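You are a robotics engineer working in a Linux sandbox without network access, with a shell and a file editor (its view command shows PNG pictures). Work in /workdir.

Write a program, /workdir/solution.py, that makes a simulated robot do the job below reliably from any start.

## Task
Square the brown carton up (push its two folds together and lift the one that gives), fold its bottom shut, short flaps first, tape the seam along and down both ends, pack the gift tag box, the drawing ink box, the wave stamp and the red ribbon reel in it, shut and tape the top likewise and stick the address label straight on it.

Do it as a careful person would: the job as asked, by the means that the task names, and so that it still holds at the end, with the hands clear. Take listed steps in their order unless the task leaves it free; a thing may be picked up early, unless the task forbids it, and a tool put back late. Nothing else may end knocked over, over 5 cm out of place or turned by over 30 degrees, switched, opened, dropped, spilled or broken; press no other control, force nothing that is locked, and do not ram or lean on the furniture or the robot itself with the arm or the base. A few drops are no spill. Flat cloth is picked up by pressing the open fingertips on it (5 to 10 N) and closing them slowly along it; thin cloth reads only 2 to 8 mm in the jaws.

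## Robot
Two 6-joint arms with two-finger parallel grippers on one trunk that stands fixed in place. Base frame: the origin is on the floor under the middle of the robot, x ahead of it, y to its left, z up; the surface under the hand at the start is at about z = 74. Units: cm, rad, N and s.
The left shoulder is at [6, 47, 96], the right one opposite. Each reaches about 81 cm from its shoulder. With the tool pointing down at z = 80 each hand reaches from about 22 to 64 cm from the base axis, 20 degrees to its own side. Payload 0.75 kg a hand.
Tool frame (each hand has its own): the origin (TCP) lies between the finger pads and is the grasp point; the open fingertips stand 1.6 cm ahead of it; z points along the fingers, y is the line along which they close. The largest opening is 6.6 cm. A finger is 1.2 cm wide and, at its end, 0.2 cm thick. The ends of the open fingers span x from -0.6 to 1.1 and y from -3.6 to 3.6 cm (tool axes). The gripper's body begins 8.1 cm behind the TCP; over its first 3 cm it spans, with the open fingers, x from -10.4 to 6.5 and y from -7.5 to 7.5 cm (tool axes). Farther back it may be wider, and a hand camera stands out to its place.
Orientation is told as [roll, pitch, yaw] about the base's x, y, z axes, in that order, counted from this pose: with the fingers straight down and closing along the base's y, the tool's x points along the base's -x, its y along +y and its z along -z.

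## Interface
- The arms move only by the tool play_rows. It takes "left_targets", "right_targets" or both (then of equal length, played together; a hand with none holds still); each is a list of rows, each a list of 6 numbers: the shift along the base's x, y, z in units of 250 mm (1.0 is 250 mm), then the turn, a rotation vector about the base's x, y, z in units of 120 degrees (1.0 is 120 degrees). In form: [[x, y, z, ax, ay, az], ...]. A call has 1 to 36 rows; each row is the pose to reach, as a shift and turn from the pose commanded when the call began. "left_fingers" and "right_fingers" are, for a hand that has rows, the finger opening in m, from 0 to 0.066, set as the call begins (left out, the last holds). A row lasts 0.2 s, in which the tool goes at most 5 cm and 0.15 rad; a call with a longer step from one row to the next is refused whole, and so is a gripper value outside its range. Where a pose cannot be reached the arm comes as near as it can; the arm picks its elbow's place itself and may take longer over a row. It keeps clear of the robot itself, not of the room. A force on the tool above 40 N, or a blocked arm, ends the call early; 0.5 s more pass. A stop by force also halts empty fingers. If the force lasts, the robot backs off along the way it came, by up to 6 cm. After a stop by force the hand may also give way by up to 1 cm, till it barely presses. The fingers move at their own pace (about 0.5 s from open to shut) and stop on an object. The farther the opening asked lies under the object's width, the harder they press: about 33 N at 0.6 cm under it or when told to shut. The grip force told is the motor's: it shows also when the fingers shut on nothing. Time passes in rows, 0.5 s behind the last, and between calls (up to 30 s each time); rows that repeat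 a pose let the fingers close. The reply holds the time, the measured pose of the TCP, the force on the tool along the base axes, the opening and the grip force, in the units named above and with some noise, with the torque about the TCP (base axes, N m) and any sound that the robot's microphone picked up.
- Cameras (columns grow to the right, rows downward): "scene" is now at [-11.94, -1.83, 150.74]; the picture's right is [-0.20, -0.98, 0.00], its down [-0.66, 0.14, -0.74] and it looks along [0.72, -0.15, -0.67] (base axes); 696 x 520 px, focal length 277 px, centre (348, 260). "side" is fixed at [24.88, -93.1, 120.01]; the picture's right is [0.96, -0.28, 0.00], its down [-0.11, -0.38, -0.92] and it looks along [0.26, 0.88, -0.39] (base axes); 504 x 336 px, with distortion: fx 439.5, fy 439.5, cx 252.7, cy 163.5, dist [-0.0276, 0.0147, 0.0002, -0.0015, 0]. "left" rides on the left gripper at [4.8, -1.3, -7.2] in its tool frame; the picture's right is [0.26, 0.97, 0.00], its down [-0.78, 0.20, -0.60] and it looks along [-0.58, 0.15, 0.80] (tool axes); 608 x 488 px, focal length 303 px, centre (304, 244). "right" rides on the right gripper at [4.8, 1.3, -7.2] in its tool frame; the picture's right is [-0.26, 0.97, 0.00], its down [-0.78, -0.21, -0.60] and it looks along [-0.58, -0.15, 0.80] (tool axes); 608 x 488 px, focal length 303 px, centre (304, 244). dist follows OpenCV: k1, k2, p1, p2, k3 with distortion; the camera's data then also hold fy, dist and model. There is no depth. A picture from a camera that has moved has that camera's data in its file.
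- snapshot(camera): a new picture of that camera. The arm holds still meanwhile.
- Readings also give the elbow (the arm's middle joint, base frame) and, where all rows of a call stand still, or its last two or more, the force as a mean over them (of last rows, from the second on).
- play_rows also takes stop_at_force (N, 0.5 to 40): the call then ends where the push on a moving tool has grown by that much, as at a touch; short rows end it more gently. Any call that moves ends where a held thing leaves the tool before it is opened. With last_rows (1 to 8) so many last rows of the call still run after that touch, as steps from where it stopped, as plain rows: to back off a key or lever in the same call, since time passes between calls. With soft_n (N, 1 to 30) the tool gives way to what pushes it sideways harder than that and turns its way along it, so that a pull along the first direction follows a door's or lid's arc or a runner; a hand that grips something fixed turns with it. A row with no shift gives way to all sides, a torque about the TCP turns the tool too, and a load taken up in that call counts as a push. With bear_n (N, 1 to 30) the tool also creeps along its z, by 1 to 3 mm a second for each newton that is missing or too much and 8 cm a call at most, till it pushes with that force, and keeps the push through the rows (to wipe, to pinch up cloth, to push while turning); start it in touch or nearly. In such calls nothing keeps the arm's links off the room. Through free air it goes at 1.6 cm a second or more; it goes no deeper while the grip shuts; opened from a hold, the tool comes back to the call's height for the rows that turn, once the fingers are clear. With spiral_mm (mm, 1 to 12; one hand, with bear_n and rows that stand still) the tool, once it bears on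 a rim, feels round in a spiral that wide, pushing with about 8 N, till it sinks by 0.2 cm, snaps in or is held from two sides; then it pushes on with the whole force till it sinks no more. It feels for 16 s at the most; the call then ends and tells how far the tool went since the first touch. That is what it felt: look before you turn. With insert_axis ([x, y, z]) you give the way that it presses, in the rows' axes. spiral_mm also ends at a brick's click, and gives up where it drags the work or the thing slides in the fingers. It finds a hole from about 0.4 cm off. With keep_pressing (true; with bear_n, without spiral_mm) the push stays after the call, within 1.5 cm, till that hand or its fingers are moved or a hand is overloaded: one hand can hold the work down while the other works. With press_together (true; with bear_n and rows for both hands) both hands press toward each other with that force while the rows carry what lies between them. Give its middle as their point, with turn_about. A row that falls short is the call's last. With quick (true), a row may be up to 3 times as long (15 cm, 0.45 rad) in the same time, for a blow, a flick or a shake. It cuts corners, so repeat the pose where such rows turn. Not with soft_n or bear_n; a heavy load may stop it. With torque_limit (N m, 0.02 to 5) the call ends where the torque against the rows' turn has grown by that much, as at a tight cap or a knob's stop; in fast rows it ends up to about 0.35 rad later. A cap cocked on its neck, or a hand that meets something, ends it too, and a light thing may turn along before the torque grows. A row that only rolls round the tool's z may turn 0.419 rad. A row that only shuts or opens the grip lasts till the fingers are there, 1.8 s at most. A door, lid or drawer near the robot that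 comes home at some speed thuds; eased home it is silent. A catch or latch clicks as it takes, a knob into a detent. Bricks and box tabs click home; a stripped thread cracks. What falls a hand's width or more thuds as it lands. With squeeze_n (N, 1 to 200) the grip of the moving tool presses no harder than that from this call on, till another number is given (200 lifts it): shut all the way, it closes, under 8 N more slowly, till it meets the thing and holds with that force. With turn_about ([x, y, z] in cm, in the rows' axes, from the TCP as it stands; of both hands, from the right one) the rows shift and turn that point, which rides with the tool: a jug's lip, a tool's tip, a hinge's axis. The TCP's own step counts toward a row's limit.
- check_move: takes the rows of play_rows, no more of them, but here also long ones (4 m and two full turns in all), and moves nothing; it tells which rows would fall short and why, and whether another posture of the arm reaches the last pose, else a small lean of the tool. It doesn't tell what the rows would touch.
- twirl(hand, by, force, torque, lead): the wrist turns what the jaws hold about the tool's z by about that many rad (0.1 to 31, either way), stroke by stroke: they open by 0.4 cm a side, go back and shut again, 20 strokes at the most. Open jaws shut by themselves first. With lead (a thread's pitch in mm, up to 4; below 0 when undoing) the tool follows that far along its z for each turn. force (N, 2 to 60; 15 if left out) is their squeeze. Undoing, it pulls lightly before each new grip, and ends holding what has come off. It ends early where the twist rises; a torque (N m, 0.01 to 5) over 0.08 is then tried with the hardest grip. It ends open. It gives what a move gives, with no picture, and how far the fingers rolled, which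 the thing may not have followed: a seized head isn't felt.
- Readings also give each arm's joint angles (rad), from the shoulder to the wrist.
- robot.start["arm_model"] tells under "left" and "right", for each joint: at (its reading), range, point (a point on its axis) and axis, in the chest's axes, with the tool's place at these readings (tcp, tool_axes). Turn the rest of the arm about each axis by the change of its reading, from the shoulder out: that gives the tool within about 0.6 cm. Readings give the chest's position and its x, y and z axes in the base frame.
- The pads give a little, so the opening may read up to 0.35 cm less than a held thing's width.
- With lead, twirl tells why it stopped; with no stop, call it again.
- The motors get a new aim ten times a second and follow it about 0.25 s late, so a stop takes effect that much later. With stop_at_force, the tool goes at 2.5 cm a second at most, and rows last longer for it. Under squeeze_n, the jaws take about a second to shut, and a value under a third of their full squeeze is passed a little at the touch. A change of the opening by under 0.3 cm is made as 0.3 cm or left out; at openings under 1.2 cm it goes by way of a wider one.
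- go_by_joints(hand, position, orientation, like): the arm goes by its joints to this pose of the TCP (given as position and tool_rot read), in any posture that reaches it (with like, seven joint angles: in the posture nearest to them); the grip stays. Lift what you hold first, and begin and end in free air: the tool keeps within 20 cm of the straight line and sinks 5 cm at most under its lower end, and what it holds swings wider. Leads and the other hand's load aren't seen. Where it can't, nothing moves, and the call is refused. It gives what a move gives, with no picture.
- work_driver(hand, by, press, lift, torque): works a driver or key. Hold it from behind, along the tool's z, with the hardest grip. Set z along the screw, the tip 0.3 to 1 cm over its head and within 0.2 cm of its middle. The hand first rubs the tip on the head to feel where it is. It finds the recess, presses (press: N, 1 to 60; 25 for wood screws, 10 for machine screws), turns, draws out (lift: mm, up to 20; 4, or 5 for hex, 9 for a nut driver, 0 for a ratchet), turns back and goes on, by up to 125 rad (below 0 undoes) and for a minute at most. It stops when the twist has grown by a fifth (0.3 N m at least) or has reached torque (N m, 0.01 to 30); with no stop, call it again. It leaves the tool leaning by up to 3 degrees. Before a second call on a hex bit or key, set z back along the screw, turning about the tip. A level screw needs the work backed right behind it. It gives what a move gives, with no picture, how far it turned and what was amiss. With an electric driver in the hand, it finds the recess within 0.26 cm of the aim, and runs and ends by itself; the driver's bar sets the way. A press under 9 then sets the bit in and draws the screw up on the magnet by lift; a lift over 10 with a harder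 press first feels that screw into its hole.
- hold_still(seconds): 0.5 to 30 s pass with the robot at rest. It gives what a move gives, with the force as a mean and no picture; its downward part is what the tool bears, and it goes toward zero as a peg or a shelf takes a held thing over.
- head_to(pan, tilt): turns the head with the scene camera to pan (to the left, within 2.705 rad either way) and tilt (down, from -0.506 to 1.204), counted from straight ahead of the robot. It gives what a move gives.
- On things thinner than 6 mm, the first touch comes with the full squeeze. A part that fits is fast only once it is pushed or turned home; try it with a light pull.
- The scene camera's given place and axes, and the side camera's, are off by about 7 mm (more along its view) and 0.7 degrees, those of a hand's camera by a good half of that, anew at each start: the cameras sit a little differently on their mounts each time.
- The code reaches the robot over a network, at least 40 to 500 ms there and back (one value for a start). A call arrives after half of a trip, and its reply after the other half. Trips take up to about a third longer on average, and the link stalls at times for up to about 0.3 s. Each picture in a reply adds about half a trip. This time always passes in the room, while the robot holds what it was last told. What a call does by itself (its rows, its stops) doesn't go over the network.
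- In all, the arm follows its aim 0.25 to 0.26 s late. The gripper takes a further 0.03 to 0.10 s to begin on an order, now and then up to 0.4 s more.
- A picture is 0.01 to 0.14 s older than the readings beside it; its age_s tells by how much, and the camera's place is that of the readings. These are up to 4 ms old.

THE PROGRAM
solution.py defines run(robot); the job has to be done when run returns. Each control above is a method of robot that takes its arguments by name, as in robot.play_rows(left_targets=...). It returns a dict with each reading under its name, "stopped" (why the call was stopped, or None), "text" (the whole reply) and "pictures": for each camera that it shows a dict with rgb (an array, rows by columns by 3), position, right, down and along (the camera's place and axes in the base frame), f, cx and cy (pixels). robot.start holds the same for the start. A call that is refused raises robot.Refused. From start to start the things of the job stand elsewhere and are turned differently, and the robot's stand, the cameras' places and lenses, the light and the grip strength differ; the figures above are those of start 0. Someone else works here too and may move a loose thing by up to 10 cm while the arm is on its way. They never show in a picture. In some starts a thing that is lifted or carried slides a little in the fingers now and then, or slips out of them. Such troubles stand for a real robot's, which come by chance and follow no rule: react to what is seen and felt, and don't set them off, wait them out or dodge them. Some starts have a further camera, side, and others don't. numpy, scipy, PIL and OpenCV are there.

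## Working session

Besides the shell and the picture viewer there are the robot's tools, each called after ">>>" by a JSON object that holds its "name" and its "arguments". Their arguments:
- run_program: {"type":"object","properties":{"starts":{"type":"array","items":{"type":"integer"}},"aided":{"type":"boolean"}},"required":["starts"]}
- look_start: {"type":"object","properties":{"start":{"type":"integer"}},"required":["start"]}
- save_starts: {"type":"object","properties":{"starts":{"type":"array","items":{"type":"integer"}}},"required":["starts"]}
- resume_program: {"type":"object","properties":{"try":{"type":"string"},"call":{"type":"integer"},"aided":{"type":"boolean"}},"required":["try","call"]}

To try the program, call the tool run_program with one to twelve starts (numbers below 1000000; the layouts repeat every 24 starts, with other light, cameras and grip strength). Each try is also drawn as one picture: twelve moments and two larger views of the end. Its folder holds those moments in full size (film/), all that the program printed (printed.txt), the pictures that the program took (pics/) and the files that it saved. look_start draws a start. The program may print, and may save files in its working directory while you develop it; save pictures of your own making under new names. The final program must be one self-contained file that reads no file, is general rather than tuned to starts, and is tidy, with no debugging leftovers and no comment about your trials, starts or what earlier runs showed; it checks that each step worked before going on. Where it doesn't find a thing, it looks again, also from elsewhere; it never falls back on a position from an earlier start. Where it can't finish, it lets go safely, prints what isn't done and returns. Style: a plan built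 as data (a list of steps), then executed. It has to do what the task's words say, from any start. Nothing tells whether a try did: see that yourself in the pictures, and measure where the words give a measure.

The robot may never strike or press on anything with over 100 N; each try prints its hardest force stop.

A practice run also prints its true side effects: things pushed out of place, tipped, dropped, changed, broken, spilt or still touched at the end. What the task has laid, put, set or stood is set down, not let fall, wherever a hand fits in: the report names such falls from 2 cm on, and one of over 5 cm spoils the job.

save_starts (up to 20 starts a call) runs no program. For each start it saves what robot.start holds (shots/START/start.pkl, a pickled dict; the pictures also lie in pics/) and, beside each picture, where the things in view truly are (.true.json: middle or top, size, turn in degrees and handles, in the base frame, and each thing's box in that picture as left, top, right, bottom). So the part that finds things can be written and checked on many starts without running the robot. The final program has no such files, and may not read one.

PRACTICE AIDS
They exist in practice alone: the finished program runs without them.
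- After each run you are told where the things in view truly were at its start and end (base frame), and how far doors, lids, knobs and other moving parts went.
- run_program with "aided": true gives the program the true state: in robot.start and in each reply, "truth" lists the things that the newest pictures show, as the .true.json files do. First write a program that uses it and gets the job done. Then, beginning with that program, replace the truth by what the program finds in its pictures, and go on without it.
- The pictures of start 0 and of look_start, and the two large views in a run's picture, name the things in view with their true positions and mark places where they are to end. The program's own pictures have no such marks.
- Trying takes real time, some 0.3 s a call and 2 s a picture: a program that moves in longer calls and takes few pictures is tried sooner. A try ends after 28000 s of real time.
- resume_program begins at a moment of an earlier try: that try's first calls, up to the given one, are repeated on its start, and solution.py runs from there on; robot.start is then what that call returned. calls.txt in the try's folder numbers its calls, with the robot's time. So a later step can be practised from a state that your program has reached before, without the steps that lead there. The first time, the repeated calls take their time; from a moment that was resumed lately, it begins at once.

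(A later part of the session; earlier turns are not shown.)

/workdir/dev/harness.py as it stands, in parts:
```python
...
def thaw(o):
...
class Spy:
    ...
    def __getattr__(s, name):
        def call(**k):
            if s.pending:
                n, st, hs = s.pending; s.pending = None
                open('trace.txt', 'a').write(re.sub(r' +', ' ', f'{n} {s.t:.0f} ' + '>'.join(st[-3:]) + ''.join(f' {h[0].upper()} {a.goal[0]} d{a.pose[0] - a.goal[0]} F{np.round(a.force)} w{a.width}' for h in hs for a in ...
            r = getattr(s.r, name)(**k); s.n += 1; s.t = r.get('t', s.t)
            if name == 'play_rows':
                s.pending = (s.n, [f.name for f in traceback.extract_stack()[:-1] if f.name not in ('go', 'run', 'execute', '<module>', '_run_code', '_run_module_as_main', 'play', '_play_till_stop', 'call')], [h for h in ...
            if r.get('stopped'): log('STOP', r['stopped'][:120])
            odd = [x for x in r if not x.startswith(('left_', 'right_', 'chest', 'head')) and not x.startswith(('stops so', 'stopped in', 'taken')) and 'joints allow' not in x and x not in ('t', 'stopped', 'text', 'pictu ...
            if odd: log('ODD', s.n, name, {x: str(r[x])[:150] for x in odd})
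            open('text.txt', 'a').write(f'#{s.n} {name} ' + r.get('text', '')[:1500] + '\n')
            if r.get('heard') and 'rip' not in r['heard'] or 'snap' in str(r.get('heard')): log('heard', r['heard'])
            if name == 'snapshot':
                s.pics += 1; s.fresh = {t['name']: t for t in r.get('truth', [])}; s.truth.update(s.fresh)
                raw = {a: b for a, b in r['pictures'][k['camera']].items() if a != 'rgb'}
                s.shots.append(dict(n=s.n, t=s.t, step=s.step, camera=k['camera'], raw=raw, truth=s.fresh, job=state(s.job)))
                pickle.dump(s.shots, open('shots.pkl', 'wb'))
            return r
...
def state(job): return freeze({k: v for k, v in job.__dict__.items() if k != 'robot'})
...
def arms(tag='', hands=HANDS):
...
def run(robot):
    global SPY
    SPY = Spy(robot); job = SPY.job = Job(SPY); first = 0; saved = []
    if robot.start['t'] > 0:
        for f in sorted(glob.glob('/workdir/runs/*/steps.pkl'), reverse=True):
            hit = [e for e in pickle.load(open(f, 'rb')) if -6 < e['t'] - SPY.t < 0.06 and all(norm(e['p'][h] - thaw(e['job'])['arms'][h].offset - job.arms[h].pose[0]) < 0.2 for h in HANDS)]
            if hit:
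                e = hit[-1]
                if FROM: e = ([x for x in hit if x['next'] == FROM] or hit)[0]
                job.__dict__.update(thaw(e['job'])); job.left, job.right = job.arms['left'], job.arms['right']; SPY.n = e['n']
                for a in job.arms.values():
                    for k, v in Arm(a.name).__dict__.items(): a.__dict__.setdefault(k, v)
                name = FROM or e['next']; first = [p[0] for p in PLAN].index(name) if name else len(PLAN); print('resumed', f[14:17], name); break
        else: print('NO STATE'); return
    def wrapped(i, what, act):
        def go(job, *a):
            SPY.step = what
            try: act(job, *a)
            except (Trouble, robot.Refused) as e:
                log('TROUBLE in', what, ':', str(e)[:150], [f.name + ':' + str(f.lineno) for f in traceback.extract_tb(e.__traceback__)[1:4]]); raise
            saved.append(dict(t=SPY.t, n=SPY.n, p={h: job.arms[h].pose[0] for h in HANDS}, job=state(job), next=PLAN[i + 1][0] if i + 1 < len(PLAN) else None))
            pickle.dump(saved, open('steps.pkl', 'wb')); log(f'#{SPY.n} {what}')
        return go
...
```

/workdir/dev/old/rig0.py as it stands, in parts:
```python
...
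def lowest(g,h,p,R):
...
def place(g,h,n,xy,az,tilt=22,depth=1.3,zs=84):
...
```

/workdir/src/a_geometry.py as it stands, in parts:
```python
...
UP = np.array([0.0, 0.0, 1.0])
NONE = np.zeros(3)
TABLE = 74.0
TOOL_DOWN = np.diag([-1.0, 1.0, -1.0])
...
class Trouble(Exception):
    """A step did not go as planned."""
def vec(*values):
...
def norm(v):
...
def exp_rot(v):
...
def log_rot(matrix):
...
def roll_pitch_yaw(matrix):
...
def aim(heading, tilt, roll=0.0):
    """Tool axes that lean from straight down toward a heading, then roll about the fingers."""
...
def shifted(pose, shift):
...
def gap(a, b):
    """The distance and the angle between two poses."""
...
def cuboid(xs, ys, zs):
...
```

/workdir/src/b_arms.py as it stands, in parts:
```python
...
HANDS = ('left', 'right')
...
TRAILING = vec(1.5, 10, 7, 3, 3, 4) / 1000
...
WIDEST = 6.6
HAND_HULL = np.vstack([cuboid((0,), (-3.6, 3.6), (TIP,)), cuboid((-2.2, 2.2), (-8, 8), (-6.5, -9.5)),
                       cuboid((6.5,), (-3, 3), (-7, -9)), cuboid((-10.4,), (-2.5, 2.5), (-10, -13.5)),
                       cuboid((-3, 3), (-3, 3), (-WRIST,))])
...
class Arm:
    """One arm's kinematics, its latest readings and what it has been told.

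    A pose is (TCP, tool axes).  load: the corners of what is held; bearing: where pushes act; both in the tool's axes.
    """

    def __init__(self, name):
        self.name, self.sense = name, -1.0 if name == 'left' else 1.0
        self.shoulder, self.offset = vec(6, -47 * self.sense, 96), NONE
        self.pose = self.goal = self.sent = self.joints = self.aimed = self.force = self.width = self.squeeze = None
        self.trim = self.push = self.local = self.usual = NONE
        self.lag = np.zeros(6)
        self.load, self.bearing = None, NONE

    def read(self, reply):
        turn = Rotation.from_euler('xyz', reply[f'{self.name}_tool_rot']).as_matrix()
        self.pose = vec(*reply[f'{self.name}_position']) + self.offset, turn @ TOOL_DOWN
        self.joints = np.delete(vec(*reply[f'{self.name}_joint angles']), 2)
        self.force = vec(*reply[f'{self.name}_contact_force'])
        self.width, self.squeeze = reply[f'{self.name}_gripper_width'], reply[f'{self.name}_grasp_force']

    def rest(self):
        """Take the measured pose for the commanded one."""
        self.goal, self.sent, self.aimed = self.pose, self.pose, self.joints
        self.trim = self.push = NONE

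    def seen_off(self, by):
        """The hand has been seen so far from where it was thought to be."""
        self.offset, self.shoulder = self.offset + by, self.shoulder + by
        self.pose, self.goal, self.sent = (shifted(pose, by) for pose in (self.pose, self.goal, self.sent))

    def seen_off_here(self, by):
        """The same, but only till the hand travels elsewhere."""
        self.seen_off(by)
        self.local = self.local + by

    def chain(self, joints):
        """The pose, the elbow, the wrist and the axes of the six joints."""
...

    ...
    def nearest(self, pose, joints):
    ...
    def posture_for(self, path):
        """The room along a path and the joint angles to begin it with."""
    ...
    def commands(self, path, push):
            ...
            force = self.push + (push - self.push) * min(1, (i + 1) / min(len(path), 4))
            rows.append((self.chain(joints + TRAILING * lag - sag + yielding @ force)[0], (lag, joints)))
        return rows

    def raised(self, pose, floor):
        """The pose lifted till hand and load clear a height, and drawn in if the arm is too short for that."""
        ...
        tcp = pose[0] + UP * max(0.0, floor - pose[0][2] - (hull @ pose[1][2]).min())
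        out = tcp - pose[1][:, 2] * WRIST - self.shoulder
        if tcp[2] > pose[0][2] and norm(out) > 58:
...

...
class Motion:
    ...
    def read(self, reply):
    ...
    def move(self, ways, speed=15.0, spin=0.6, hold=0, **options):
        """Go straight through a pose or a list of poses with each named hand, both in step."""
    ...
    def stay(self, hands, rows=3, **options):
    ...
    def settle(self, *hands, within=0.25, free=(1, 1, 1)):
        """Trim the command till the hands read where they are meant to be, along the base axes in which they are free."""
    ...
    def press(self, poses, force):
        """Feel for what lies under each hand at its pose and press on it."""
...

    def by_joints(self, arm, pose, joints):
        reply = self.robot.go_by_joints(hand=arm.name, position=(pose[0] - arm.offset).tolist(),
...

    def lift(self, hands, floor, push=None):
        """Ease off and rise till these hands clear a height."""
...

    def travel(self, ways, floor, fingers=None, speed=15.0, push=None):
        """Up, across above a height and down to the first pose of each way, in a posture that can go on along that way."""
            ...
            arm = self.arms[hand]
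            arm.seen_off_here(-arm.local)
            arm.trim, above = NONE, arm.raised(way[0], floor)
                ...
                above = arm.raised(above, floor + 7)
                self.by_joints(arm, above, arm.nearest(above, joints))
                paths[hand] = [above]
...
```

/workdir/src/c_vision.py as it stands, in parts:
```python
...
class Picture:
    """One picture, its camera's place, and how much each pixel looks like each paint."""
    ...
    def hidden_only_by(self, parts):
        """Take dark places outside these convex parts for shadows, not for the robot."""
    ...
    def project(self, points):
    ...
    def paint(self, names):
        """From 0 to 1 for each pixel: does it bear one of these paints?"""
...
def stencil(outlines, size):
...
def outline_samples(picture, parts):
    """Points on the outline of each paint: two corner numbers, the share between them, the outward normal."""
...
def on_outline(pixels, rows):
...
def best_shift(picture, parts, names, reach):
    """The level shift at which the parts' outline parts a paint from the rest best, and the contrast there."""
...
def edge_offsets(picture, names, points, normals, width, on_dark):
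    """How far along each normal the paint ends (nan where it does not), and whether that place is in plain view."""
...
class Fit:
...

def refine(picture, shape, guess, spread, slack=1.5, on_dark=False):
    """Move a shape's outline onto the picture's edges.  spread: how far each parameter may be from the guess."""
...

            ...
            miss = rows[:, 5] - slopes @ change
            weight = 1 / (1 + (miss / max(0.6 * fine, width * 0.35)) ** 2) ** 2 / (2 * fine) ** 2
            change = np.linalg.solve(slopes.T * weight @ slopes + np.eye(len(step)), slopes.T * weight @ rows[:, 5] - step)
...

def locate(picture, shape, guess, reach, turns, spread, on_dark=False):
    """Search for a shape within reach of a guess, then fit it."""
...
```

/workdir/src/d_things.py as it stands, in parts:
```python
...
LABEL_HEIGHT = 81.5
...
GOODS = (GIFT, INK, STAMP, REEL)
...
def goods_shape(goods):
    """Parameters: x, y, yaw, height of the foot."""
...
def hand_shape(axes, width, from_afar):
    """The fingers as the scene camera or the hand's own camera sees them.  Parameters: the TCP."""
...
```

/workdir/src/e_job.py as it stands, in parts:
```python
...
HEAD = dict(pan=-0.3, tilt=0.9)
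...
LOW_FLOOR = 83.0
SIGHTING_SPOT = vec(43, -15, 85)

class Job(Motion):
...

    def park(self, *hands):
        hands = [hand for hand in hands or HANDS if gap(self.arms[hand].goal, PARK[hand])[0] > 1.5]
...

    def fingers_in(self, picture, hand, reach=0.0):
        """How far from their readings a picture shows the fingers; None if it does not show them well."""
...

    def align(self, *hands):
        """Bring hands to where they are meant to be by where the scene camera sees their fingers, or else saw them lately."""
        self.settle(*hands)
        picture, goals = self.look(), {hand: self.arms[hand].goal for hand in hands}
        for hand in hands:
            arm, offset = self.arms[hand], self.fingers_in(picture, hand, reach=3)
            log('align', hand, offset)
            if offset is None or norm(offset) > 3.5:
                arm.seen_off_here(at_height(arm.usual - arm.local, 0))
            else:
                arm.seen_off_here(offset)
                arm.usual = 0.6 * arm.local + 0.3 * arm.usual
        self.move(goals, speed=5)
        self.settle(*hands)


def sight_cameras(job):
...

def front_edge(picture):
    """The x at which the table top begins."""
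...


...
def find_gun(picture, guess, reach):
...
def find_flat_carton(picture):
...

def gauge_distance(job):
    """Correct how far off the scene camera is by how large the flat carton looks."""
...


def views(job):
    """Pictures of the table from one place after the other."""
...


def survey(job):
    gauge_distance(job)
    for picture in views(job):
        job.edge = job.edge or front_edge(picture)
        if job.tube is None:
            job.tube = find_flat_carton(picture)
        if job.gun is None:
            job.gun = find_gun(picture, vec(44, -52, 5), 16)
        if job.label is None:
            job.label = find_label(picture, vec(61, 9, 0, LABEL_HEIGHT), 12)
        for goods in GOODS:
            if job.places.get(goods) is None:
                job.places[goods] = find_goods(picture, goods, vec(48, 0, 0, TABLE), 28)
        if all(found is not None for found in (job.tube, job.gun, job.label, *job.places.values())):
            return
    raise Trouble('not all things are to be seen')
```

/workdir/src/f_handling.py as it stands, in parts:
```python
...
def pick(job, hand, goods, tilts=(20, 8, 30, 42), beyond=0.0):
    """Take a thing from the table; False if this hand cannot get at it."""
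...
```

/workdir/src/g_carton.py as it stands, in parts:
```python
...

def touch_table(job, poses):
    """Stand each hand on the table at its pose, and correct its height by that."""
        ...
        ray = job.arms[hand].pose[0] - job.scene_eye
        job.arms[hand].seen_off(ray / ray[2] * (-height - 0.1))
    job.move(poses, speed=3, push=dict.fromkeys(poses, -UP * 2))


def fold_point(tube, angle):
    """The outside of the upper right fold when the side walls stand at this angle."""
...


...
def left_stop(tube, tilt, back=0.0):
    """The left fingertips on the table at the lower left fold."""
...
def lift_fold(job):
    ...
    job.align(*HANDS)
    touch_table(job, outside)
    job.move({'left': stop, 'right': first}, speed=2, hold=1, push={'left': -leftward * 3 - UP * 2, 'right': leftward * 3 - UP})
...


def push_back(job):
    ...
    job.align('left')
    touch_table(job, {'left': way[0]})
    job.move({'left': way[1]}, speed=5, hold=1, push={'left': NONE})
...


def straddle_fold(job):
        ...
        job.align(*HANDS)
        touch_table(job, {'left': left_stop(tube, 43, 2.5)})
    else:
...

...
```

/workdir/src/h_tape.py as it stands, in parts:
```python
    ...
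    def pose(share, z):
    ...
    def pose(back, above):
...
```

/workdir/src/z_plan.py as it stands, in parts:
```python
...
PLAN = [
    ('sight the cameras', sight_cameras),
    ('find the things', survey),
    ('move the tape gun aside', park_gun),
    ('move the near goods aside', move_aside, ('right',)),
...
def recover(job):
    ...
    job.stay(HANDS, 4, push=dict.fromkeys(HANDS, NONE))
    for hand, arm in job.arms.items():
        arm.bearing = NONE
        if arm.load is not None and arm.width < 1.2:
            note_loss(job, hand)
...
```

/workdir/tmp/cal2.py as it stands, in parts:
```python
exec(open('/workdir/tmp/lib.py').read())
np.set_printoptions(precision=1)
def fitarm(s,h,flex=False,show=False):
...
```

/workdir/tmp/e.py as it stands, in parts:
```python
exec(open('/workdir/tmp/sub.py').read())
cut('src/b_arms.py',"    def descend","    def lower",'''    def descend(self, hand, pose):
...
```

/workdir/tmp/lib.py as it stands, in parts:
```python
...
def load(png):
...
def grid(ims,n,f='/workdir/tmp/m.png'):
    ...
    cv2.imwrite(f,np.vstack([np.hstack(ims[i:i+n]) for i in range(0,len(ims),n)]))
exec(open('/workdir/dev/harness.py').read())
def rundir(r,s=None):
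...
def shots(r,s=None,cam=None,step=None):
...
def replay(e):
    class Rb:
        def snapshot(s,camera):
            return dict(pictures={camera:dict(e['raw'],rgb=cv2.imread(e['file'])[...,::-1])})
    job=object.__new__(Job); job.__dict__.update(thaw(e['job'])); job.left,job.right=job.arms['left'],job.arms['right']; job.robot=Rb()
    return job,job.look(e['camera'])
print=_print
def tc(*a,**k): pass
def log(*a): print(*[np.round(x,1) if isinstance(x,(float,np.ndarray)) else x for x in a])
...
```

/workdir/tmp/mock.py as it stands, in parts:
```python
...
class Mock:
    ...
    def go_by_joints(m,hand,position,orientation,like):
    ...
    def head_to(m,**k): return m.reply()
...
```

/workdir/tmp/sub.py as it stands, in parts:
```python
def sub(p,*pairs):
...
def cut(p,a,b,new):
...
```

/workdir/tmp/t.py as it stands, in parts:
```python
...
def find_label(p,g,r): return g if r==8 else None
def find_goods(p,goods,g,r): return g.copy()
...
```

```bash
cd /workdir; cp -r src dev/old/src_080; cat tmp/sub.py; python3 - <<'E'
exec(open('/workdir/tmp/sub.py').read())
s=open('src/c_vision.py').read()
a=s.index('def refine(picture'); b=s.index('def locate(picture')
new='''def adjust(sights, guess, spread, slacks, on_dark=False, trust=1.0):
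    """Move outlines onto the edges in pictures.  sights: (picture, shape) pairs with common parameters.

    spread: how far each parameter may be from the guess; slacks: how far off the edges are looked for, round by round.
    Returns the parameters and, for each sight, the shares of its outline that lie on edges and in plain view.
    """
    guess, spread = np.array(guess, float), np.array(spread, float)
    units = np.diag(spread)[spread > 0]
    step = np.zeros(len(units))
    for slack in slacks:
        values, tables, shown = guess + step @ units, [], []
        for picture, shape in sights:
            table, plain = edge_table(picture, shape, values, units, slack, on_dark)
            tables.append(table)
            shown.append(plain)
        table = np.vstack(tables)
        if len(table) < 8:
            return values, [(0.0, 0.0)] * len(sights)
        (offsets, fine, width), slopes = table[:, :3].T, table[:, 3:]
        change = np.zeros_like(step)
        for _ in range(6):
            weight = trust / (1 + ((offsets - slopes @ change) / np.maximum(0.6 * fine, width * 0.35)) ** 2) ** 2 / (2 * fine) ** 2
            change = np.linalg.solve(slopes.T * weight @ slopes + np.eye(len(step)), slopes.T * weight @ offsets - step)
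        step = step + change
    hits = [(abs(table[:, 0] - table[:, 3:] @ change) < 1.2 * table[:, 1]).sum() for table in tables]
    return guess + step @ units, [(min(1.0, count / max(sum(plain), 8)), float(np.mean(plain))) for count, plain in zip(hits, shown)]


def edge_table(picture, shape, values, units, slack, on_dark):
    """For each point of an outline with an edge near it: the edge's offset, its sharpness and the width searched, in pixels,
    then how the point moves with each parameter.  Also, for all points, whether they are in plain view."""
    parts = shape(values)
    scale = picture.focal / norm(parts[0][1].mean(0) - picture.eye)
    fine = max(1.0, 0.12 * scale)
    width = round(max(2 * fine, slack * scale))
    pixels, *nudged = (picture.project(np.vstack([part for _, part in shape(values + 1e-3 * unit)])) for unit in [0, *units])
    found, shown = [np.zeros((0, 6))], [False]
    for names, rows in outline_samples(picture, parts).items():
        if len(rows):
            offset, plain = edge_offsets(picture, names, on_outline(pixels, rows), rows[:, 3:], width, on_dark)
            found.append(np.column_stack([rows, offset])[np.isfinite(offset)])
            shown += list(plain)
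    rows = np.vstack(found)
    slopes = [(on_outline(moved - pixels, rows) * rows[:, 3:5]).sum(1) * 1e3 for moved in nudged]
    return np.column_stack([rows[:, 5], np.full((len(rows), 2), (fine, width)), *slopes]), shown


def refine(picture, shape, guess, spread, slack=1.5, on_dark=False):
    """Fit one shape to one picture."""
    values, [(edges, shown)] = adjust([(picture, shape)], guess, spread, slack * vec(1, 1, 0.6, 0.4, 0.25, 0.15), on_dark)
    parts, like, area = shape(values), 0.0, 1e-6
    for names in {names for names, _ in parts if names}:
        inside = stencil([picture.project(p) for n, p in parts if n == names], picture.clear.shape)
        like += (picture.paint(names) * inside).sum()
        area += (np.maximum(picture.clear, names == 'robot') * inside).sum()
    return Fit(values, edges, float(like / area), shown)


'''
open('src/c_vision.py','w').write(s[:a]+new+s[b:])
E
cat > tmp/cal3.py <<'E'
exec(open('/workdir/tmp/cal2.py').read().split("if __name__")[0])
def log(*a): pass
MISREADINGS = np.radians(np.vstack([[(-1.1, 0, 0, 3.5, 0, 0), (0, 0.4, -0.6, 0, 1.7, 0), (0, 0, 0, 0, 0, 2.2)], np.eye(6)[:3] * 0.35]))
def viewpoint(told, mount, arm=None, joints=None, misread=None):
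    eye, axes = told[0] + told[1] @ mount[:3], told[1] @ exp_rot(np.radians(mount[3:]))
    if arm is None: return eye, axes
    (a, A), (b, B) = arm.chain(joints)[0], arm.chain(joints + misread)[0]
    return b + B @ A.T @ (eye - a), B @ A.T @ axes
def ba(s,pick,trust=.15,use='gl',slacks=(7,5,4,3,2,1.2,.7,.4,.2),fing=True,extra=None):
    S=shots(81,s); e=S[0]; raw=lambda e:dict(e['raw'],rgb=cv2.imread(e['file'])[...,::-1])
    scene=Picture(raw(e)); things=[(tube_shape,find_flat_carton(scene))]
    if 'g' in use: things+=[(goods_shape(g),find_goods(scene,g,vec(48,0,0,TABLE),28)) for g in GOODS]
    if 'l' in use: things+=[(label_shape,find_label(scene,vec(61,9,0,LABEL_HEIGHT),12))]
    things=[t for t in things if t[1] is not None]
    def world(v): return [p for k,(shape,at) in enumerate(things) for p in shape(np.r_[at[:3]+v[30+3*k:33+3*k],at[3:]])]
    def sight(pic,view,parts=world):
        keep=[((p-pic.eye)@pic.axes[:,2]).min()>4 for _,p in parts(np.zeros(99))]
        def shape(v):
            eye,axes=view(v); return [(n,pic.eye+(p-eye)@axes@pic.axes.T) for (n,p),k in zip(parts(v),keep) if k]
        return pic,shape
    sights=[sight(scene,lambda v:viewpoint((scene.eye,scene.axes),v[:6]))]
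    for i,h in enumerate(HANDS):
        L=[e for e in S if e['camera']==h]; tab=None; o=6+12*i
        for n,k in enumerate(pick[i]):
            e=L[k]; pic=Picture(raw(e),tab); tab=pic.table; arm=thaw(e['job'])['arms'][h]; q=arm.joints
            if extra is not None:
                q=q-extra[i]; pic.eye,pic.axes=viewpoint((pic.eye,pic.axes),np.zeros(6),arm,arm.joints,-extra[i])
            sights.append(sight(pic,lambda v,pic=pic,arm=arm,o=o,q=q:viewpoint((pic.eye,pic.axes),v[o:o+6],arm,q,v[o+6:o+12]@MISREADINGS)))
            if n==0 and fing and extra is None:
                sh=hand_shape(arm.pose[1],arm.width,False)(arm.pose[0])
                sights.append(sight(pic,lambda v,pic=pic,o=o:viewpoint((pic.eye,pic.axes),v[o:o+6]),lambda v,sh=sh:sh))
    spread=np.r_[.5,.5,1,.5,.5,.5,np.tile(np.r_[.3,.3,.5,.3,.3,.3,np.ones(6)],2),np.tile((3,3,5),len(things))]
    t0=time.time(); v,Q=adjust(sights,spread*0,spread,slacks,trust=trust); dt=time.time()-t0
    T={}
    for e in S: T.update(e['truth'])
    c=things[0][1][:3]+v[30:33]-vec(*T['brown carton']['centre'][:2],T['brown carton']['yaw']+90)
    return v,Q,c,dt,len(things)
def ref(s,h):
    f=f'/workdir/tmp/ref_{s}_{h}.npy'
    if not os.path.exists(f): np.save(f,fitarm(s,h))
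    return np.load(f)
def score(s,v,extra=np.zeros((2,6))):
    o=[]
    for i,h in enumerate(HANDS):
        arm=Arm(h); dq=v[12+12*i:18+12*i]@MISREADINGS-extra[i]; r=np.radians(ref(s,h)[:6])
        Q=[thaw(e['job'])['arms'][h].joints for e in shots(81,s,h)][1:]
        G=np.array([gap(arm.chain(q+dq)[0],arm.chain(q+r)[0]) for q in Q]); o.append((np.degrees(dq-r),G[:,0].mean(),np.degrees(G[:,1].mean())))
    return o
if __name__=='__main__':
  for s in (5,19,0,8,16,2):
    v,Q,c,dt,n=ba(s,((2,8,10,5),(2,7,9,8)))
    print(s,n,'carton',c,'scene',v[:6],'edges',[round(q[0]*100) for q in Q],round(dt,1))
    for o in score(s,v): print('    ',o[0],round(o[1],2),round(o[2],2))
E
python3 tmp/cal3.py | grep -v dq
```

```text
def sub(p,*pairs):
    p='/workdir/'+p; s=open(p).read()
    for a,b in zip(pairs[::2],pairs[1::2]):
        assert a in s,(p,a)
        s=s.replace(a,b)
    open(p,'w').write(s)
def cut(p,a,b,new):
    p='/workdir/'+p; s=open(p).read(); i=s.index(a); j=s.index(b,i+1) if b else len(s)
    open(p,'w').write(s[:i]+new+s[j:])
5 6 carton [-0.3 -0.  -0.3] scene [ 0.1 -0.1 -0.4  0.2  0.2  0.1] edges [87, 85, 99, 87, 77, 87, 73, 98, 46, 71, 79] 2.8
     [ 0.  -0.5  0.5  0.1 -0.1 -0.2] 0.29 0.27
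     [ 0.  -0.2  0.5 -0.1 -0.6  0.4] 0.15 0.49
19 6 carton [ 0.2 -0.3  0.2] scene [-0.3 -0.2 -0.4  0.3 -0.4  0.1] edges [90, 80, 97, 91, 74, 77, 72, 97, 74, 66, 36] 2.7
     [-0.3 -0.1 -0.1  0.2 -0.2 -0.4] 0.32 0.47
     [ 0.1  0.4 -0.6 -0.4 -0.2  0.1] 0.33 0.5
0 6 carton [-0.2 -0.1  0.2] scene [-0.   0.1 -0.5 -0.1 -0.  -0.1] edges [85, 79, 93, 77, 82, 53, 77, 94, 76, 82, 84] 3.0
     [-0.  -0.1 -0.   0.2 -0.  -0.4] 0.12 0.36
     [ 0.1  0.2 -0.4  0.1  0.3 -0.1] 0.16 0.32
8 6 carton [-0.3 -0.2  0.2] scene [-0.1 -0.  -0.1 -0.  -0.2  0.1] edges [88, 98, 94, 85, 91, 54, 76, 99, 78, 80, 93] 2.4
     [ 0.1 -0.6  0.7  0.  -0.2 -0.1] 0.27 0.19
     [-0.1  0.4 -0.8  0.4  0.9 -0.7] 0.29 0.84
16 6 carton [ 0.6  0.1 -0.4] scene [ 0.3  0.3  0.1 -0.5  0.4 -0.1] edges [82, 52, 98, 62, 25, 65, 42, 98, 70, 64, 56] 2.5
     [-0.3  0.4 -0.7 -0.3 -0.4  0. ] 0.56 0.68
     [ 0.8 -0.1  0.1 -0.9 -1.2  1.1] 0.51 1.34
2 6 carton [ 0.  -0.2 -0.2] scene [-0.1  0.1 -0.2 -0.1 -0.2 -0.1] edges [89, 77, 97, 79, 73, 49, 82, 100, 72, 83, 81] 2.3
     [ 0.1 -0.4  0.3 -0.2 -0.4 -0.1] 0.17 0.44
     [-0.1  0.2 -0.4  0.   0.3 -0.1] 0.13 0.22
```

```bash
cd /workdir; cat > tmp/cal4.py <<'E'
exec(open('/workdir/tmp/cal3.py').read().split("if __name__")[0])
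_adj=adjust
def adjust(sights,*a,**k):
    global SG
    SG=sights; return _adj(sights,*a,**k)
v,Q,c,dt,n=ba(16,((2,8,10,5),(2,7,9,8)))
ims=[]
for (pic,shape),q in zip(SG,Q):
    parts=shape(v)
    if parts[0][0]=='robot' or pic.eye[2]>130: continue
    o=(255*(pic.rgb[...,::-1].clip(0,255)/255)**.75).astype(np.uint8).copy(); px=pic.project(np.vstack([p for _,p in parts]))
    for n,rows in outline_samples(pic,parts).items():
        for p in on_outline(px,rows): cv2.circle(o,tuple(p.round().astype(int).tolist()),1,(255,0,255),-1)
    ims.append(cv2.resize(cv2.rotate(o,cv2.ROTATE_180),(365,293),interpolation=cv2.INTER_AREA))
grid(ims,4)
E
python3 tmp/cal4.py
```

```text
Traceback (most recent call last):
  File "/workdir/tmp/cal4.py", line 1, in <module>
    exec(open('/workdir/tmp/cal3.py').read().split("if __name__")[0])
    ~~~~^^^^^^^^^^^^^^^^^^^^^^^^^^^^^^^^^^^^^^^^^^^^^^^^^^^^^^^^^^^^^
  File "<string>", line 1
    exec(open('/workdir/tmp/cal2.py').read().split("
                                                   ^
SyntaxError: unterminated string literal (detected at line 1)
```

View /workdir/tmp/m.png

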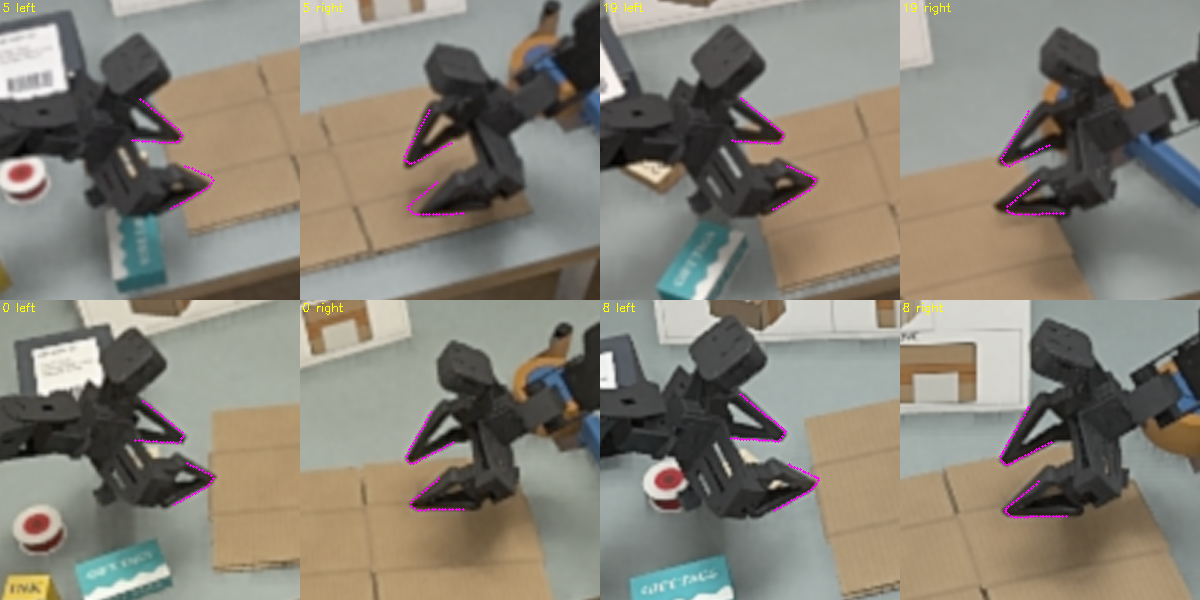

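```bash
cd /workdir; sed -i '1s/.*/exec(open("\/workdir\/tmp\/cal3.py").read().rsplit("if __name__",1)[0])/' tmp/cal4.py; python3 tmp/cal4.py
```

```text
(no output)
```

View /workdir/tmp/m.png

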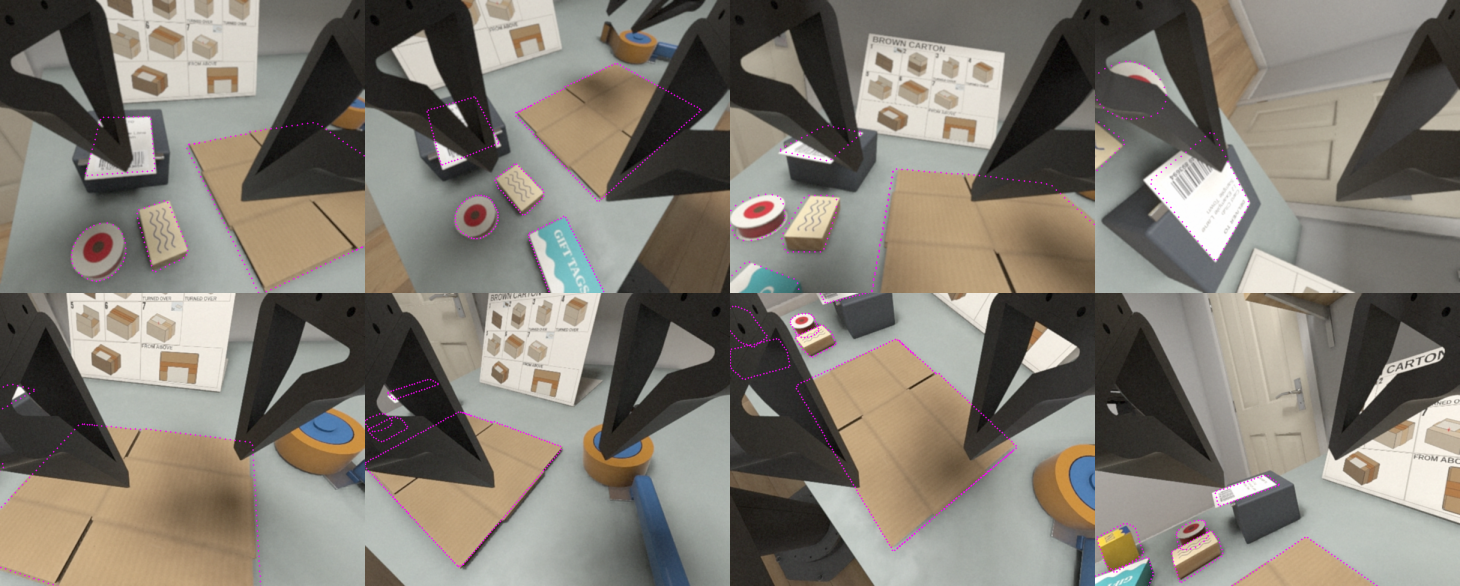

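```bash
cd /workdir; cat > tmp/cal5.py <<'E'
exec(open("/workdir/tmp/cal3.py").read().rsplit("if __name__",1)[0])
G=[]
for e in shots(81,19,'right')+shots(81,16,'left'):
    a=thaw(e['job'])['arms'][e['camera']]; p,R=a.chain(a.joints)[0]; G.append(np.r_[(a.pose[0]-p)*10,np.degrees(log_rot(a.pose[1]@R.T))*10])
print('chain vs told mm / 0.1deg',np.mean(G,0),np.abs(G).max(0))
for kw in (dict(),dict(trust=.5),dict(trust=.05),dict(slacks=(7,5,4,3,3,2,2,1.2,1.2,.7,.7,.4,.4,.2)),dict(use='')):
    R=[]
    for s in (5,19,0,8,16,2):
        v,Q,c,dt,n=ba(s,((2,8,10,6),(2,7,9,6)),**kw); R+=[(o[1],o[2],norm(c[:2])) for o in score(s,v)]
    print(kw,np.mean(R,0)*10,np.max(R,0)*10)
rng=np.random.default_rng(0)
for s in (5,19,0,8,16,2):
    ex=np.array([ (rng.normal(size=6)*[2,2,2,1,1,1])@MISREADINGS-np.radians(ref(s,h)[:6]) for h in HANDS])
    v,Q,c,dt,n=ba(s,((2,8,10,6),(2,7,9,6)),extra=ex)
    print(s,[np.degrees(e+np.radians(ref(s,h)[:6]))[3:] for e,h in zip(ex,HANDS)],[(round(o[1],1),round(o[2],1)) for o in score(s,v,ex)],[round(q[0]*100) for q in Q])
E
python3 tmp/cal5.py | sed 's/np.float64//g; s/array//g'
```

```text
chain vs told mm / 0.1deg [-0.4  0.1  0.3 -0.   0.2  0. ] [0.9 0.8 1.  1.2 1.1 1.5]
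{} [3.1 6.3 3.5] [ 6.4 20.4  8.7]
{'trust': 0.5} [2.8 4.3 2.6] [4.5 8.1 5.1]
{'trust': 0.05} [3.8 9.9 4.3] [ 9.  29.6 16. ]
{'slacks': (7, 5, 4, 3, 3, 2, 2, 1.2, 1.2, 0.7, 0.7, 0.4, 0.4, 0.2)} [3.1 6.4 3.6] [ 6.5 20.9  9.1]Traceback (most recent call last):
  File "/workdir/tmp/cal5.py", line 9, in <module>
    v,Q,c,dt,n=ba(s,((2,8,10,6),(2,7,9,6)),**kw); R+=[(o[1],o[2],norm(c[:2])) for o in score(s,v)]
               ~~^^^^^^^^^^^^^^^^^^^^^^^^^^^^^^^
  File "<string>", line 33, in ba
  File "/workdir/src/c_vision.py", line 237, in adjust
    table, plain = edge_table(picture, shape, values, units, slack, on_dark)
                   ~~~~~~~~~~^^^^^^^^^^^^^^^^^^^^^^^^^^^^^^^^^^^^^^^^^^^^^^^
  File "/workdir/src/c_vision.py", line 257, in edge_table
    scale = picture.focal / norm(parts[0][1].mean(0) - picture.eye)
                                 ~~~~~^^^
IndexError: list index out of range
```

```bash
cd /workdir; cat > tmp/e.py <<'E'
exec(open('/workdir/tmp/sub.py').read())
sub('src/c_vision.py',', on_dark=False, trust=1.0):',', on_dark=False):','weight = trust / (1','weight = 1 / (1')
cut('src/b_arms.py','    """One arm\'s kinematics','    def chain(self','''    """One arm's kinematics, its latest readings and what it has been told.

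    A pose is (TCP, tool axes).  misread: what has to be added to the joints' readings; offset: how far the hand has been
    seen off besides; load: the corners of what is held; bearing: where pushes act; the last two in the tool's axes.
    """

    def __init__(self, name):
        self.name, self.sense = name, -1.0 if name == 'left' else 1.0
        self.shoulder = vec(6, -47 * self.sense, 96)
        self.pose = self.goal = self.sent = self.joints = self.aimed = self.force = self.width = self.squeeze = None
        self.trim = self.push = self.offset = self.bearing = NONE
        self.lag = self.misread = np.zeros(6)
        self.load = None

    def read(self, reply):
        self.joints = np.delete(vec(*reply[f'{self.name}_joint angles']), 2) + self.misread
        self.pose = self.chain(self.joints)[0]
        self.force = vec(*reply[f'{self.name}_contact_force'])
        self.width, self.squeeze = reply[f'{self.name}_gripper_width'], reply[f'{self.name}_grasp_force']

    def as_read(self, joints):
        """The pose that the robot takes these true joint angles for."""
        return self.chain(joints - self.misread)[0]

    def rest(self):
        """Take the measured pose for the commanded one."""
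        self.goal, self.sent, self.aimed = self.pose, self.as_read(self.joints), self.joints
        self.trim = self.push = NONE

    def seen_off(self, by):
        """The hand has been seen so far from where it was thought to be; this holds till it travels elsewhere."""
        self.offset, self.shoulder = self.offset + by, self.shoulder + by
        self.pose, self.goal, self.sent = (shifted(pose, by) for pose in (self.pose, self.goal, self.sent))

''')
sub('src/b_arms.py','rows.append((self.chain(joints + TRAILING * lag - sag + yielding @ force)[0], (lag, joints)))','rows.append((self.as_read(joints + TRAILING * lag - sag + yielding @ force), (lag, joints)))',
 'arm.seen_off_here(-arm.local)','arm.seen_off(-arm.offset)')
cut('src/b_arms.py','    def by_joints(self','    def lift(self','''    def by_joints(self, arm, pose, like):
        joints = arm.nearest(pose, like)
        if joints is None:
            raise Trouble(f'the {arm.name} hand cannot reach {np.round(pose[0])}')
        sent = arm.as_read(joints)
        reply = self.robot.go_by_joints(hand=arm.name, position=(sent[0] - arm.offset).tolist(), orientation=roll_pitch_yaw(sent[1] @ TOOL_DOWN),
                                        like=np.insert(joints - arm.misread, 2, 0).tolist())
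        self.read(reply)
        arm.rest()
        if reply['stopped']:
            raise Trouble(reply['stopped'])
        arm.goal, arm.sent, arm.aimed = pose, sent, arm.nearest(pose, arm.joints)

    def take_stock(self):
        """Make sure of what both arms are told, by a small move to a stated pose."""
        for arm in self.arms.values():
            self.by_joints(arm, arm.raised(arm.pose, arm.lowest() + 1), arm.joints)

''')
cut('src/b_arms.py','    def raised(self','        out = tcp','''    def lowest(self, pose=None):
        """The height of the lowest point of hand and load."""
        tcp, axes = pose or self.pose
        return tcp[2] + (np.vstack([HAND_HULL, HAND_HULL if self.load is None else self.load]) @ axes[2]).min()

    def raised(self, pose, floor):
        """The pose lifted till hand and load clear a height, and drawn in if the arm is too short for that."""
        tcp = pose[0] + UP * max(0.0, floor - self.lowest(pose))
''')
sub('src/b_arms.py','self.by_joints(arm, above, arm.nearest(above, joints))','self.by_joints(arm, above, joints)')
for f in ('b_arms','e_job','f_handling','g_carton','h_tape'):
    s=open(f'/workdir/src/{f}.py').read().replace('seen_off_here','seen_off'); open(f'/workdir/src/{f}.py','w').write(s)
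cut('src/g_carton.py','def touch_table','def fold_point','')
s=open('/workdir/src/g_carton.py').read()
s=s.replace("touch_table(job, outside)","job.press(outside, 2)").replace("touch_table(job, {'left': way[0]})","job.press({'left': way[0]}, 2)").replace("touch_table(job, {'left': left_stop(tube, 43, 2.5)})","job.press({'left': left_stop(tube, 43, 2.5)}, 2)")
open('/workdir/src/g_carton.py','w').write(s)
cut('src/e_job.py','SIGHTING_SPOT = ','    def park(self','''

def remounted(view, mount):
    """A camera's (eye, axes), shifted and turned on its mount."""
    return view[0] + view[1] @ mount[:3], view[1] @ exp_rot(np.radians(mount[3:]))


def carried(view, first, last):
    """A camera's (eye, axes) after the hand that bears it has gone from one pose to another."""
    turn = last[1] @ first[1].T
    return last[0] + turn @ (view[0] - first[0]), turn @ view[1]


class Job(Motion):
    """The robot with all that it has found out so far."""

    def __init__(self, robot):
        super().__init__(robot)
        self.table_colours = {}
        self.mounts = dict.fromkeys(('scene', *HANDS), np.zeros(6))
        self.places, self.held = dict.fromkeys(GOODS), dict.fromkeys(HANDS)
        self.edge = self.label = self.gun = self.gun_home = self.gun_hold = self.tube = self.box = None
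        self.floor = LOW_FLOOR

    def look(self, camera='scene'):
        reply = self.robot.snapshot(camera=camera)
        self.read(reply)
        picture = Picture(reply['pictures'][camera], self.table_colours.get(camera))
        self.table_colours[camera] = picture.table
        picture.eye, picture.axes = remounted((picture.eye, picture.axes), self.mounts[camera])
        if camera in HANDS:
            arm = self.arms[camera]
            picture.eye, picture.axes = carried((picture.eye + arm.offset, picture.axes), arm.as_read(arm.joints), arm.pose)
            finger = np.vstack([cuboid((-0.7, 1.2), (-0.4, 0.6), (2.0,)), cuboid((-2.5, 2.6), (-1.2, 4.5), (-5,))]) + vec(0, arm.width / 2, 0)
            picture.hidden_only_by([arm.pose[0] + (finger * (1, side, 1)) @ arm.pose[1].T for side in (1, -1)])
        return picture

''')
cut('src/e_job.py','    def fingers_in(self','def front_edge','''    def align(self, *hands):
        """Bring hands to where they are meant to be, by their readings and by where the scene camera sees their fingers."""
        self.settle(*hands)
        picture, goals = self.look(), {hand: self.arms[hand].goal for hand in hands}
        for arm in map(self.arms.get, hands):
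            shape = hand_shape(arm.pose[1], arm.width, from_afar=True)
            shift, contrast = best_shift(picture, shape(arm.pose[0]), 'robot', 1.5)
            fit = refine(picture, shape, arm.pose[0] + shift, (0.5, 0.5, 0), slack=0.7)
            log('align', arm.name, fit.values - arm.pose[0], round(contrast * 100), round(fit.edges * 100), round(fit.fill * 100))
            if contrast > 0.5 and fit.edges > 0.7 and fit.fill > 0.35:
                arm.seen_off(0.6 * (fit.values - arm.pose[0]))
        if any(gap(self.arms[hand].goal, goals[hand])[0] > 0.01 for hand in hands):
            self.move(goals, speed=5)


''')
cut('src/e_job.py','def gauge_distance','def views(job)','')
cut('src/e_job.py','def survey(job)',None,'''def survey(job):
    job.edge = job.tube = job.gun = job.label = None
    job.places = dict.fromkeys(GOODS)
    for picture in views(job):
        job.edge = job.edge or front_edge(picture)
        if job.tube is None:
            job.tube = find_flat_carton(picture)
        if job.gun is None:
            job.gun = find_gun(picture, vec(44, -52, 5), 16)
        if job.label is None:
            job.label = find_label(picture, vec(61, 9, 0, LABEL_HEIGHT), 12)
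        for goods in GOODS:
            if job.places[goods] is None:
                job.places[goods] = find_goods(picture, goods, vec(48, 0, 0, TABLE), 28)
        if all(found is not None for found in (job.tube, job.gun, job.label, *job.places.values())):
            return
    raise Trouble('not all things are to be seen')


# ---------------------------------------------------------------- calibration

# The joints read off in patterns that nearly cancel at the fingertips, and a little each by itself.
MISREADINGS = np.radians([(-1.1, 0, 0, 3.5, 0, 0), (0, 0.4, -0.6, 0, 1.7, 0), (0, 0, 0, 0, 0, 2.2), *np.eye(6)[:3] * 0.35])
# Where the hands look from: x, y, z, heading, tilt.
LOOKOUTS = {'left': [(38, 8, 99, -35, 0), (40, -6, 96, -60, 15), (46, 6, 94, -90, 32), (30, -2, 95, -20, 20)],
            'right': [(38, -28, 99, 45, -5), (32, -24, 96, 0, 15), (46, -42, 95, 90, 25), (44, -12, 95, 55, 10)]}
# The unknowns: the three cameras' mounts, the two arms' misreadings, then the shift and turn of each thing.
MOUNT, MISREAD, THINGS = {'scene': slice(0, 6), 'left': slice(6, 12), 'right': slice(12, 18)}, {'left': slice(18, 24), 'right': slice(24, 30)}, 30


def sight(picture, camera, parts_of, arm=None):
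    """A picture, and parts as it shows them if the unknowns have given values.  arm: the one that has carried the camera there."""
    joints, pose = (arm.joints, arm.pose) if arm else (None, None)
    ahead = [((part - picture.eye) @ picture.axes[:, 2]).min() > 3 for _, part in parts_of(np.zeros(60))]

    def shape(unknowns):
        eye, axes = remounted((picture.eye, picture.axes), unknowns[MOUNT[camera]])
        if arm:
            eye, axes = carried((eye, axes), pose, arm.chain(joints + unknowns[MISREAD[camera]] @ MISREADINGS)[0])
        return [(names, picture.eye + (part - eye) @ axes @ picture.axes.T) for names, part in itertools.compress(parts_of(unknowns), ahead)]
    return picture, shape


def calibrate(job):
    """Find the things, and from how all cameras see them, how the joints misread and how the cameras sit."""
    job.robot.head_to(**HEAD)
    job.take_stock()
    survey(job)
    things = [(tube_shape, job.tube), (label_shape, job.label)] + [(goods_shape(goods), job.places[goods]) for goods in GOODS]

    def table_top(unknowns):
        return [part for (shape, place), by in zip(things, unknowns[THINGS:].reshape(-1, 3)) for part in shape(np.append(place[:3] + by, place[3:]))]

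    job.park()
    sights = [sight(job.look(), 'scene', table_top)]
    for hand, arm in job.arms.items():
        for x, y, z, heading, tilt in LOOKOUTS[hand]:
            job.travel({hand: (vec(x, y, z), aim(heading, tilt))}, LOW_FLOOR + 5, {hand: WIDEST})
            job.stay([hand], 1)
            picture = job.look(hand)
            sights.append(sight(picture, hand, table_top, arm))
        fingers = hand_shape(arm.pose[1], arm.width, from_afar=False)(arm.pose[0])
        sights.append(sight(picture, hand, lambda _, parts=fingers: parts))
        job.park()
    spread = np.r_[0.5, 0.5, 1, 0.5, 0.5, 0.5, np.tile((0.3, 0.3, 0.5, 0.3, 0.3, 0.3), 2), np.ones(12), np.tile((3, 3, 5), len(things))]
    unknowns, shares = adjust(sights, 0 * spread, spread, (8, 6, 5, 4, 3, 2, 1.2, 0.7, 0.4, 0.2))
    for camera in job.mounts:
        job.mounts[camera] = job.mounts[camera] + unknowns[MOUNT[camera]]
    for hand, arm in job.arms.items():
        change = unknowns[MISREAD[hand]] @ MISREADINGS
        arm.misread, arm.joints = arm.misread + change, arm.joints + change
        arm.pose = arm.chain(arm.joints)[0]
    job.take_stock()
    log('calib', *[np.degrees(arm.misread) for arm in job.arms.values()], [round(edges * 100) for edges, _ in shares])
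    if np.median([edges for edges, _ in shares]) < 0.6:
        raise Trouble('the pictures do not agree')
    survey(job)
''')
sub('src/z_plan.py',"""    ('sight the cameras', sight_cameras),
    ('find the things', survey),
""","""    ('find the things and calibrate the arms', calibrate),
""","""    for hand, arm in job.arms.items():
        job.by_joints(arm, shifted(arm.pose, UP), arm.joints)
        if job.held[hand]:""","""    job.take_stock()
    for hand in HANDS:
        if job.held[hand]:""")
sub('dev/harness.py',"all(norm(e['p'][h] - thaw(e['job'])['arms'][h].offset - job.arms[h].pose[0]) < 0.2 for h in HANDS)","all(abs(e['p'][h] - job.arms[h].joints).max() < 0.006 for h in HANDS if len(e['p'][h]) == 6) and len(e['p']['left']) == 6",
 "p={h: job.arms[h].pose[0] for h in HANDS}","p={h: job.arms[h].joints - job.arms[h].misread for h in HANDS}")
sub('tmp/lib.py',"return dict(pictures={camera:dict(e['raw'],rgb=cv2.imread(e['file'])[...,::-1])})","return dict(e.get('reply',{}),pictures={camera:dict(e['raw'],rgb=cv2.imread(e['file'])[...,::-1])})",
 "job.robot=Rb()","job.robot=Rb()\n    if 'reply' not in e:\n        job.read=lambda r:None; job.mounts=dict.fromkeys(('scene',*HANDS),np.zeros(6))\n        for a in job.arms.values(): a.misread=np.zeros(6)")
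sub('dev/harness.py',"truth=s.fresh, job=state(s.job))","truth=s.fresh, job=state(s.job), reply={x: r[x] for x in r if x.startswith(('left_', 'right_'))})")
E
python3 tmp/e.py; python3 - <<'E'
exec(open('/workdir/tmp/lib.py').read())
for h in HANDS:
    for x,y,z,a,t in LOOKOUTS[h]: print(h,Arm(h).posture_for([(vec(x,y,z),aim(a,t))]))
print(sorted(pickle.load(open('/workdir/shots/0/start.pkl','rb')).keys()))
E
grep -m2 snapshot -A12 runs/081_start0/text.txt | head -30 | cut -c1-150
```

```text
left (0.4080064984279229, array([ 0.88,  0.53,  1.03, -0.  ,  1.58,  0.27]))
left (-1.0, None)
left (0.6281946527655143, array([ 0.65,  0.56,  1.25,  0.51,  1.03, -1.12]))
left (0.5936278016615791, array([ 1.21,  0.53,  1.21, -0.28,  1.18,  0.94]))
right (0.7496196443463368, array([ 0.55,  0.12,  1.66, -0.02,  1.45, -0.24]))
right (1.0618400190245603, array([ 0.84, -0.09,  2.04, -0.23,  1.02,  0.94]))
right (0.9289530134170001, array([-0.09,  0.21,  1.73,  0.46,  1.27, -1.81]))
right (0.6703939367832826, array([ 0.73,  0.46,  1.29,  0.04,  1.22, -0.24]))
['arm_model', 'chest axes', 'chest position', 'head pan, tilt', 'left_contact_force', 'left_elbow', 'left_grasp_force', 'left_gripper_width', 'left_joint angles', 'left_position', 'left_tool_rot', 'left_torque', 'pictures', 'right_contact_force', 'right_elbow', 'right_grasp_force', 'right_gripper_width', 'right_joint angles', 'right_position', 'right_tool_rot', 'right_torque', 'stopped', 't', 'text']
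#5 snapshot taken
#6 snapshot taken
#7 snapshot taken
#8 play_rows t: 11.6
left_position: [42.76, -2.79, 89.2]
left_tool_rot: [0.007, -0.876, -1.316]
left_contact_force: [-2.4, 3.0, 1.4]
left_torque: [0.04, 0.06, -0.1]
left_gripper_width: 6.59
left_grasp_force: 0.0
left_joint angles: [0.819, 0.609, 0.0, 1.492, 1.045, 0.428, -1.339]
left_elbow: [21.1, 30.89, 117.2]
right_position: [42.61, -27.17, 88.94]
right_tool_rot: [0.004, -0.873, 1.307]
```

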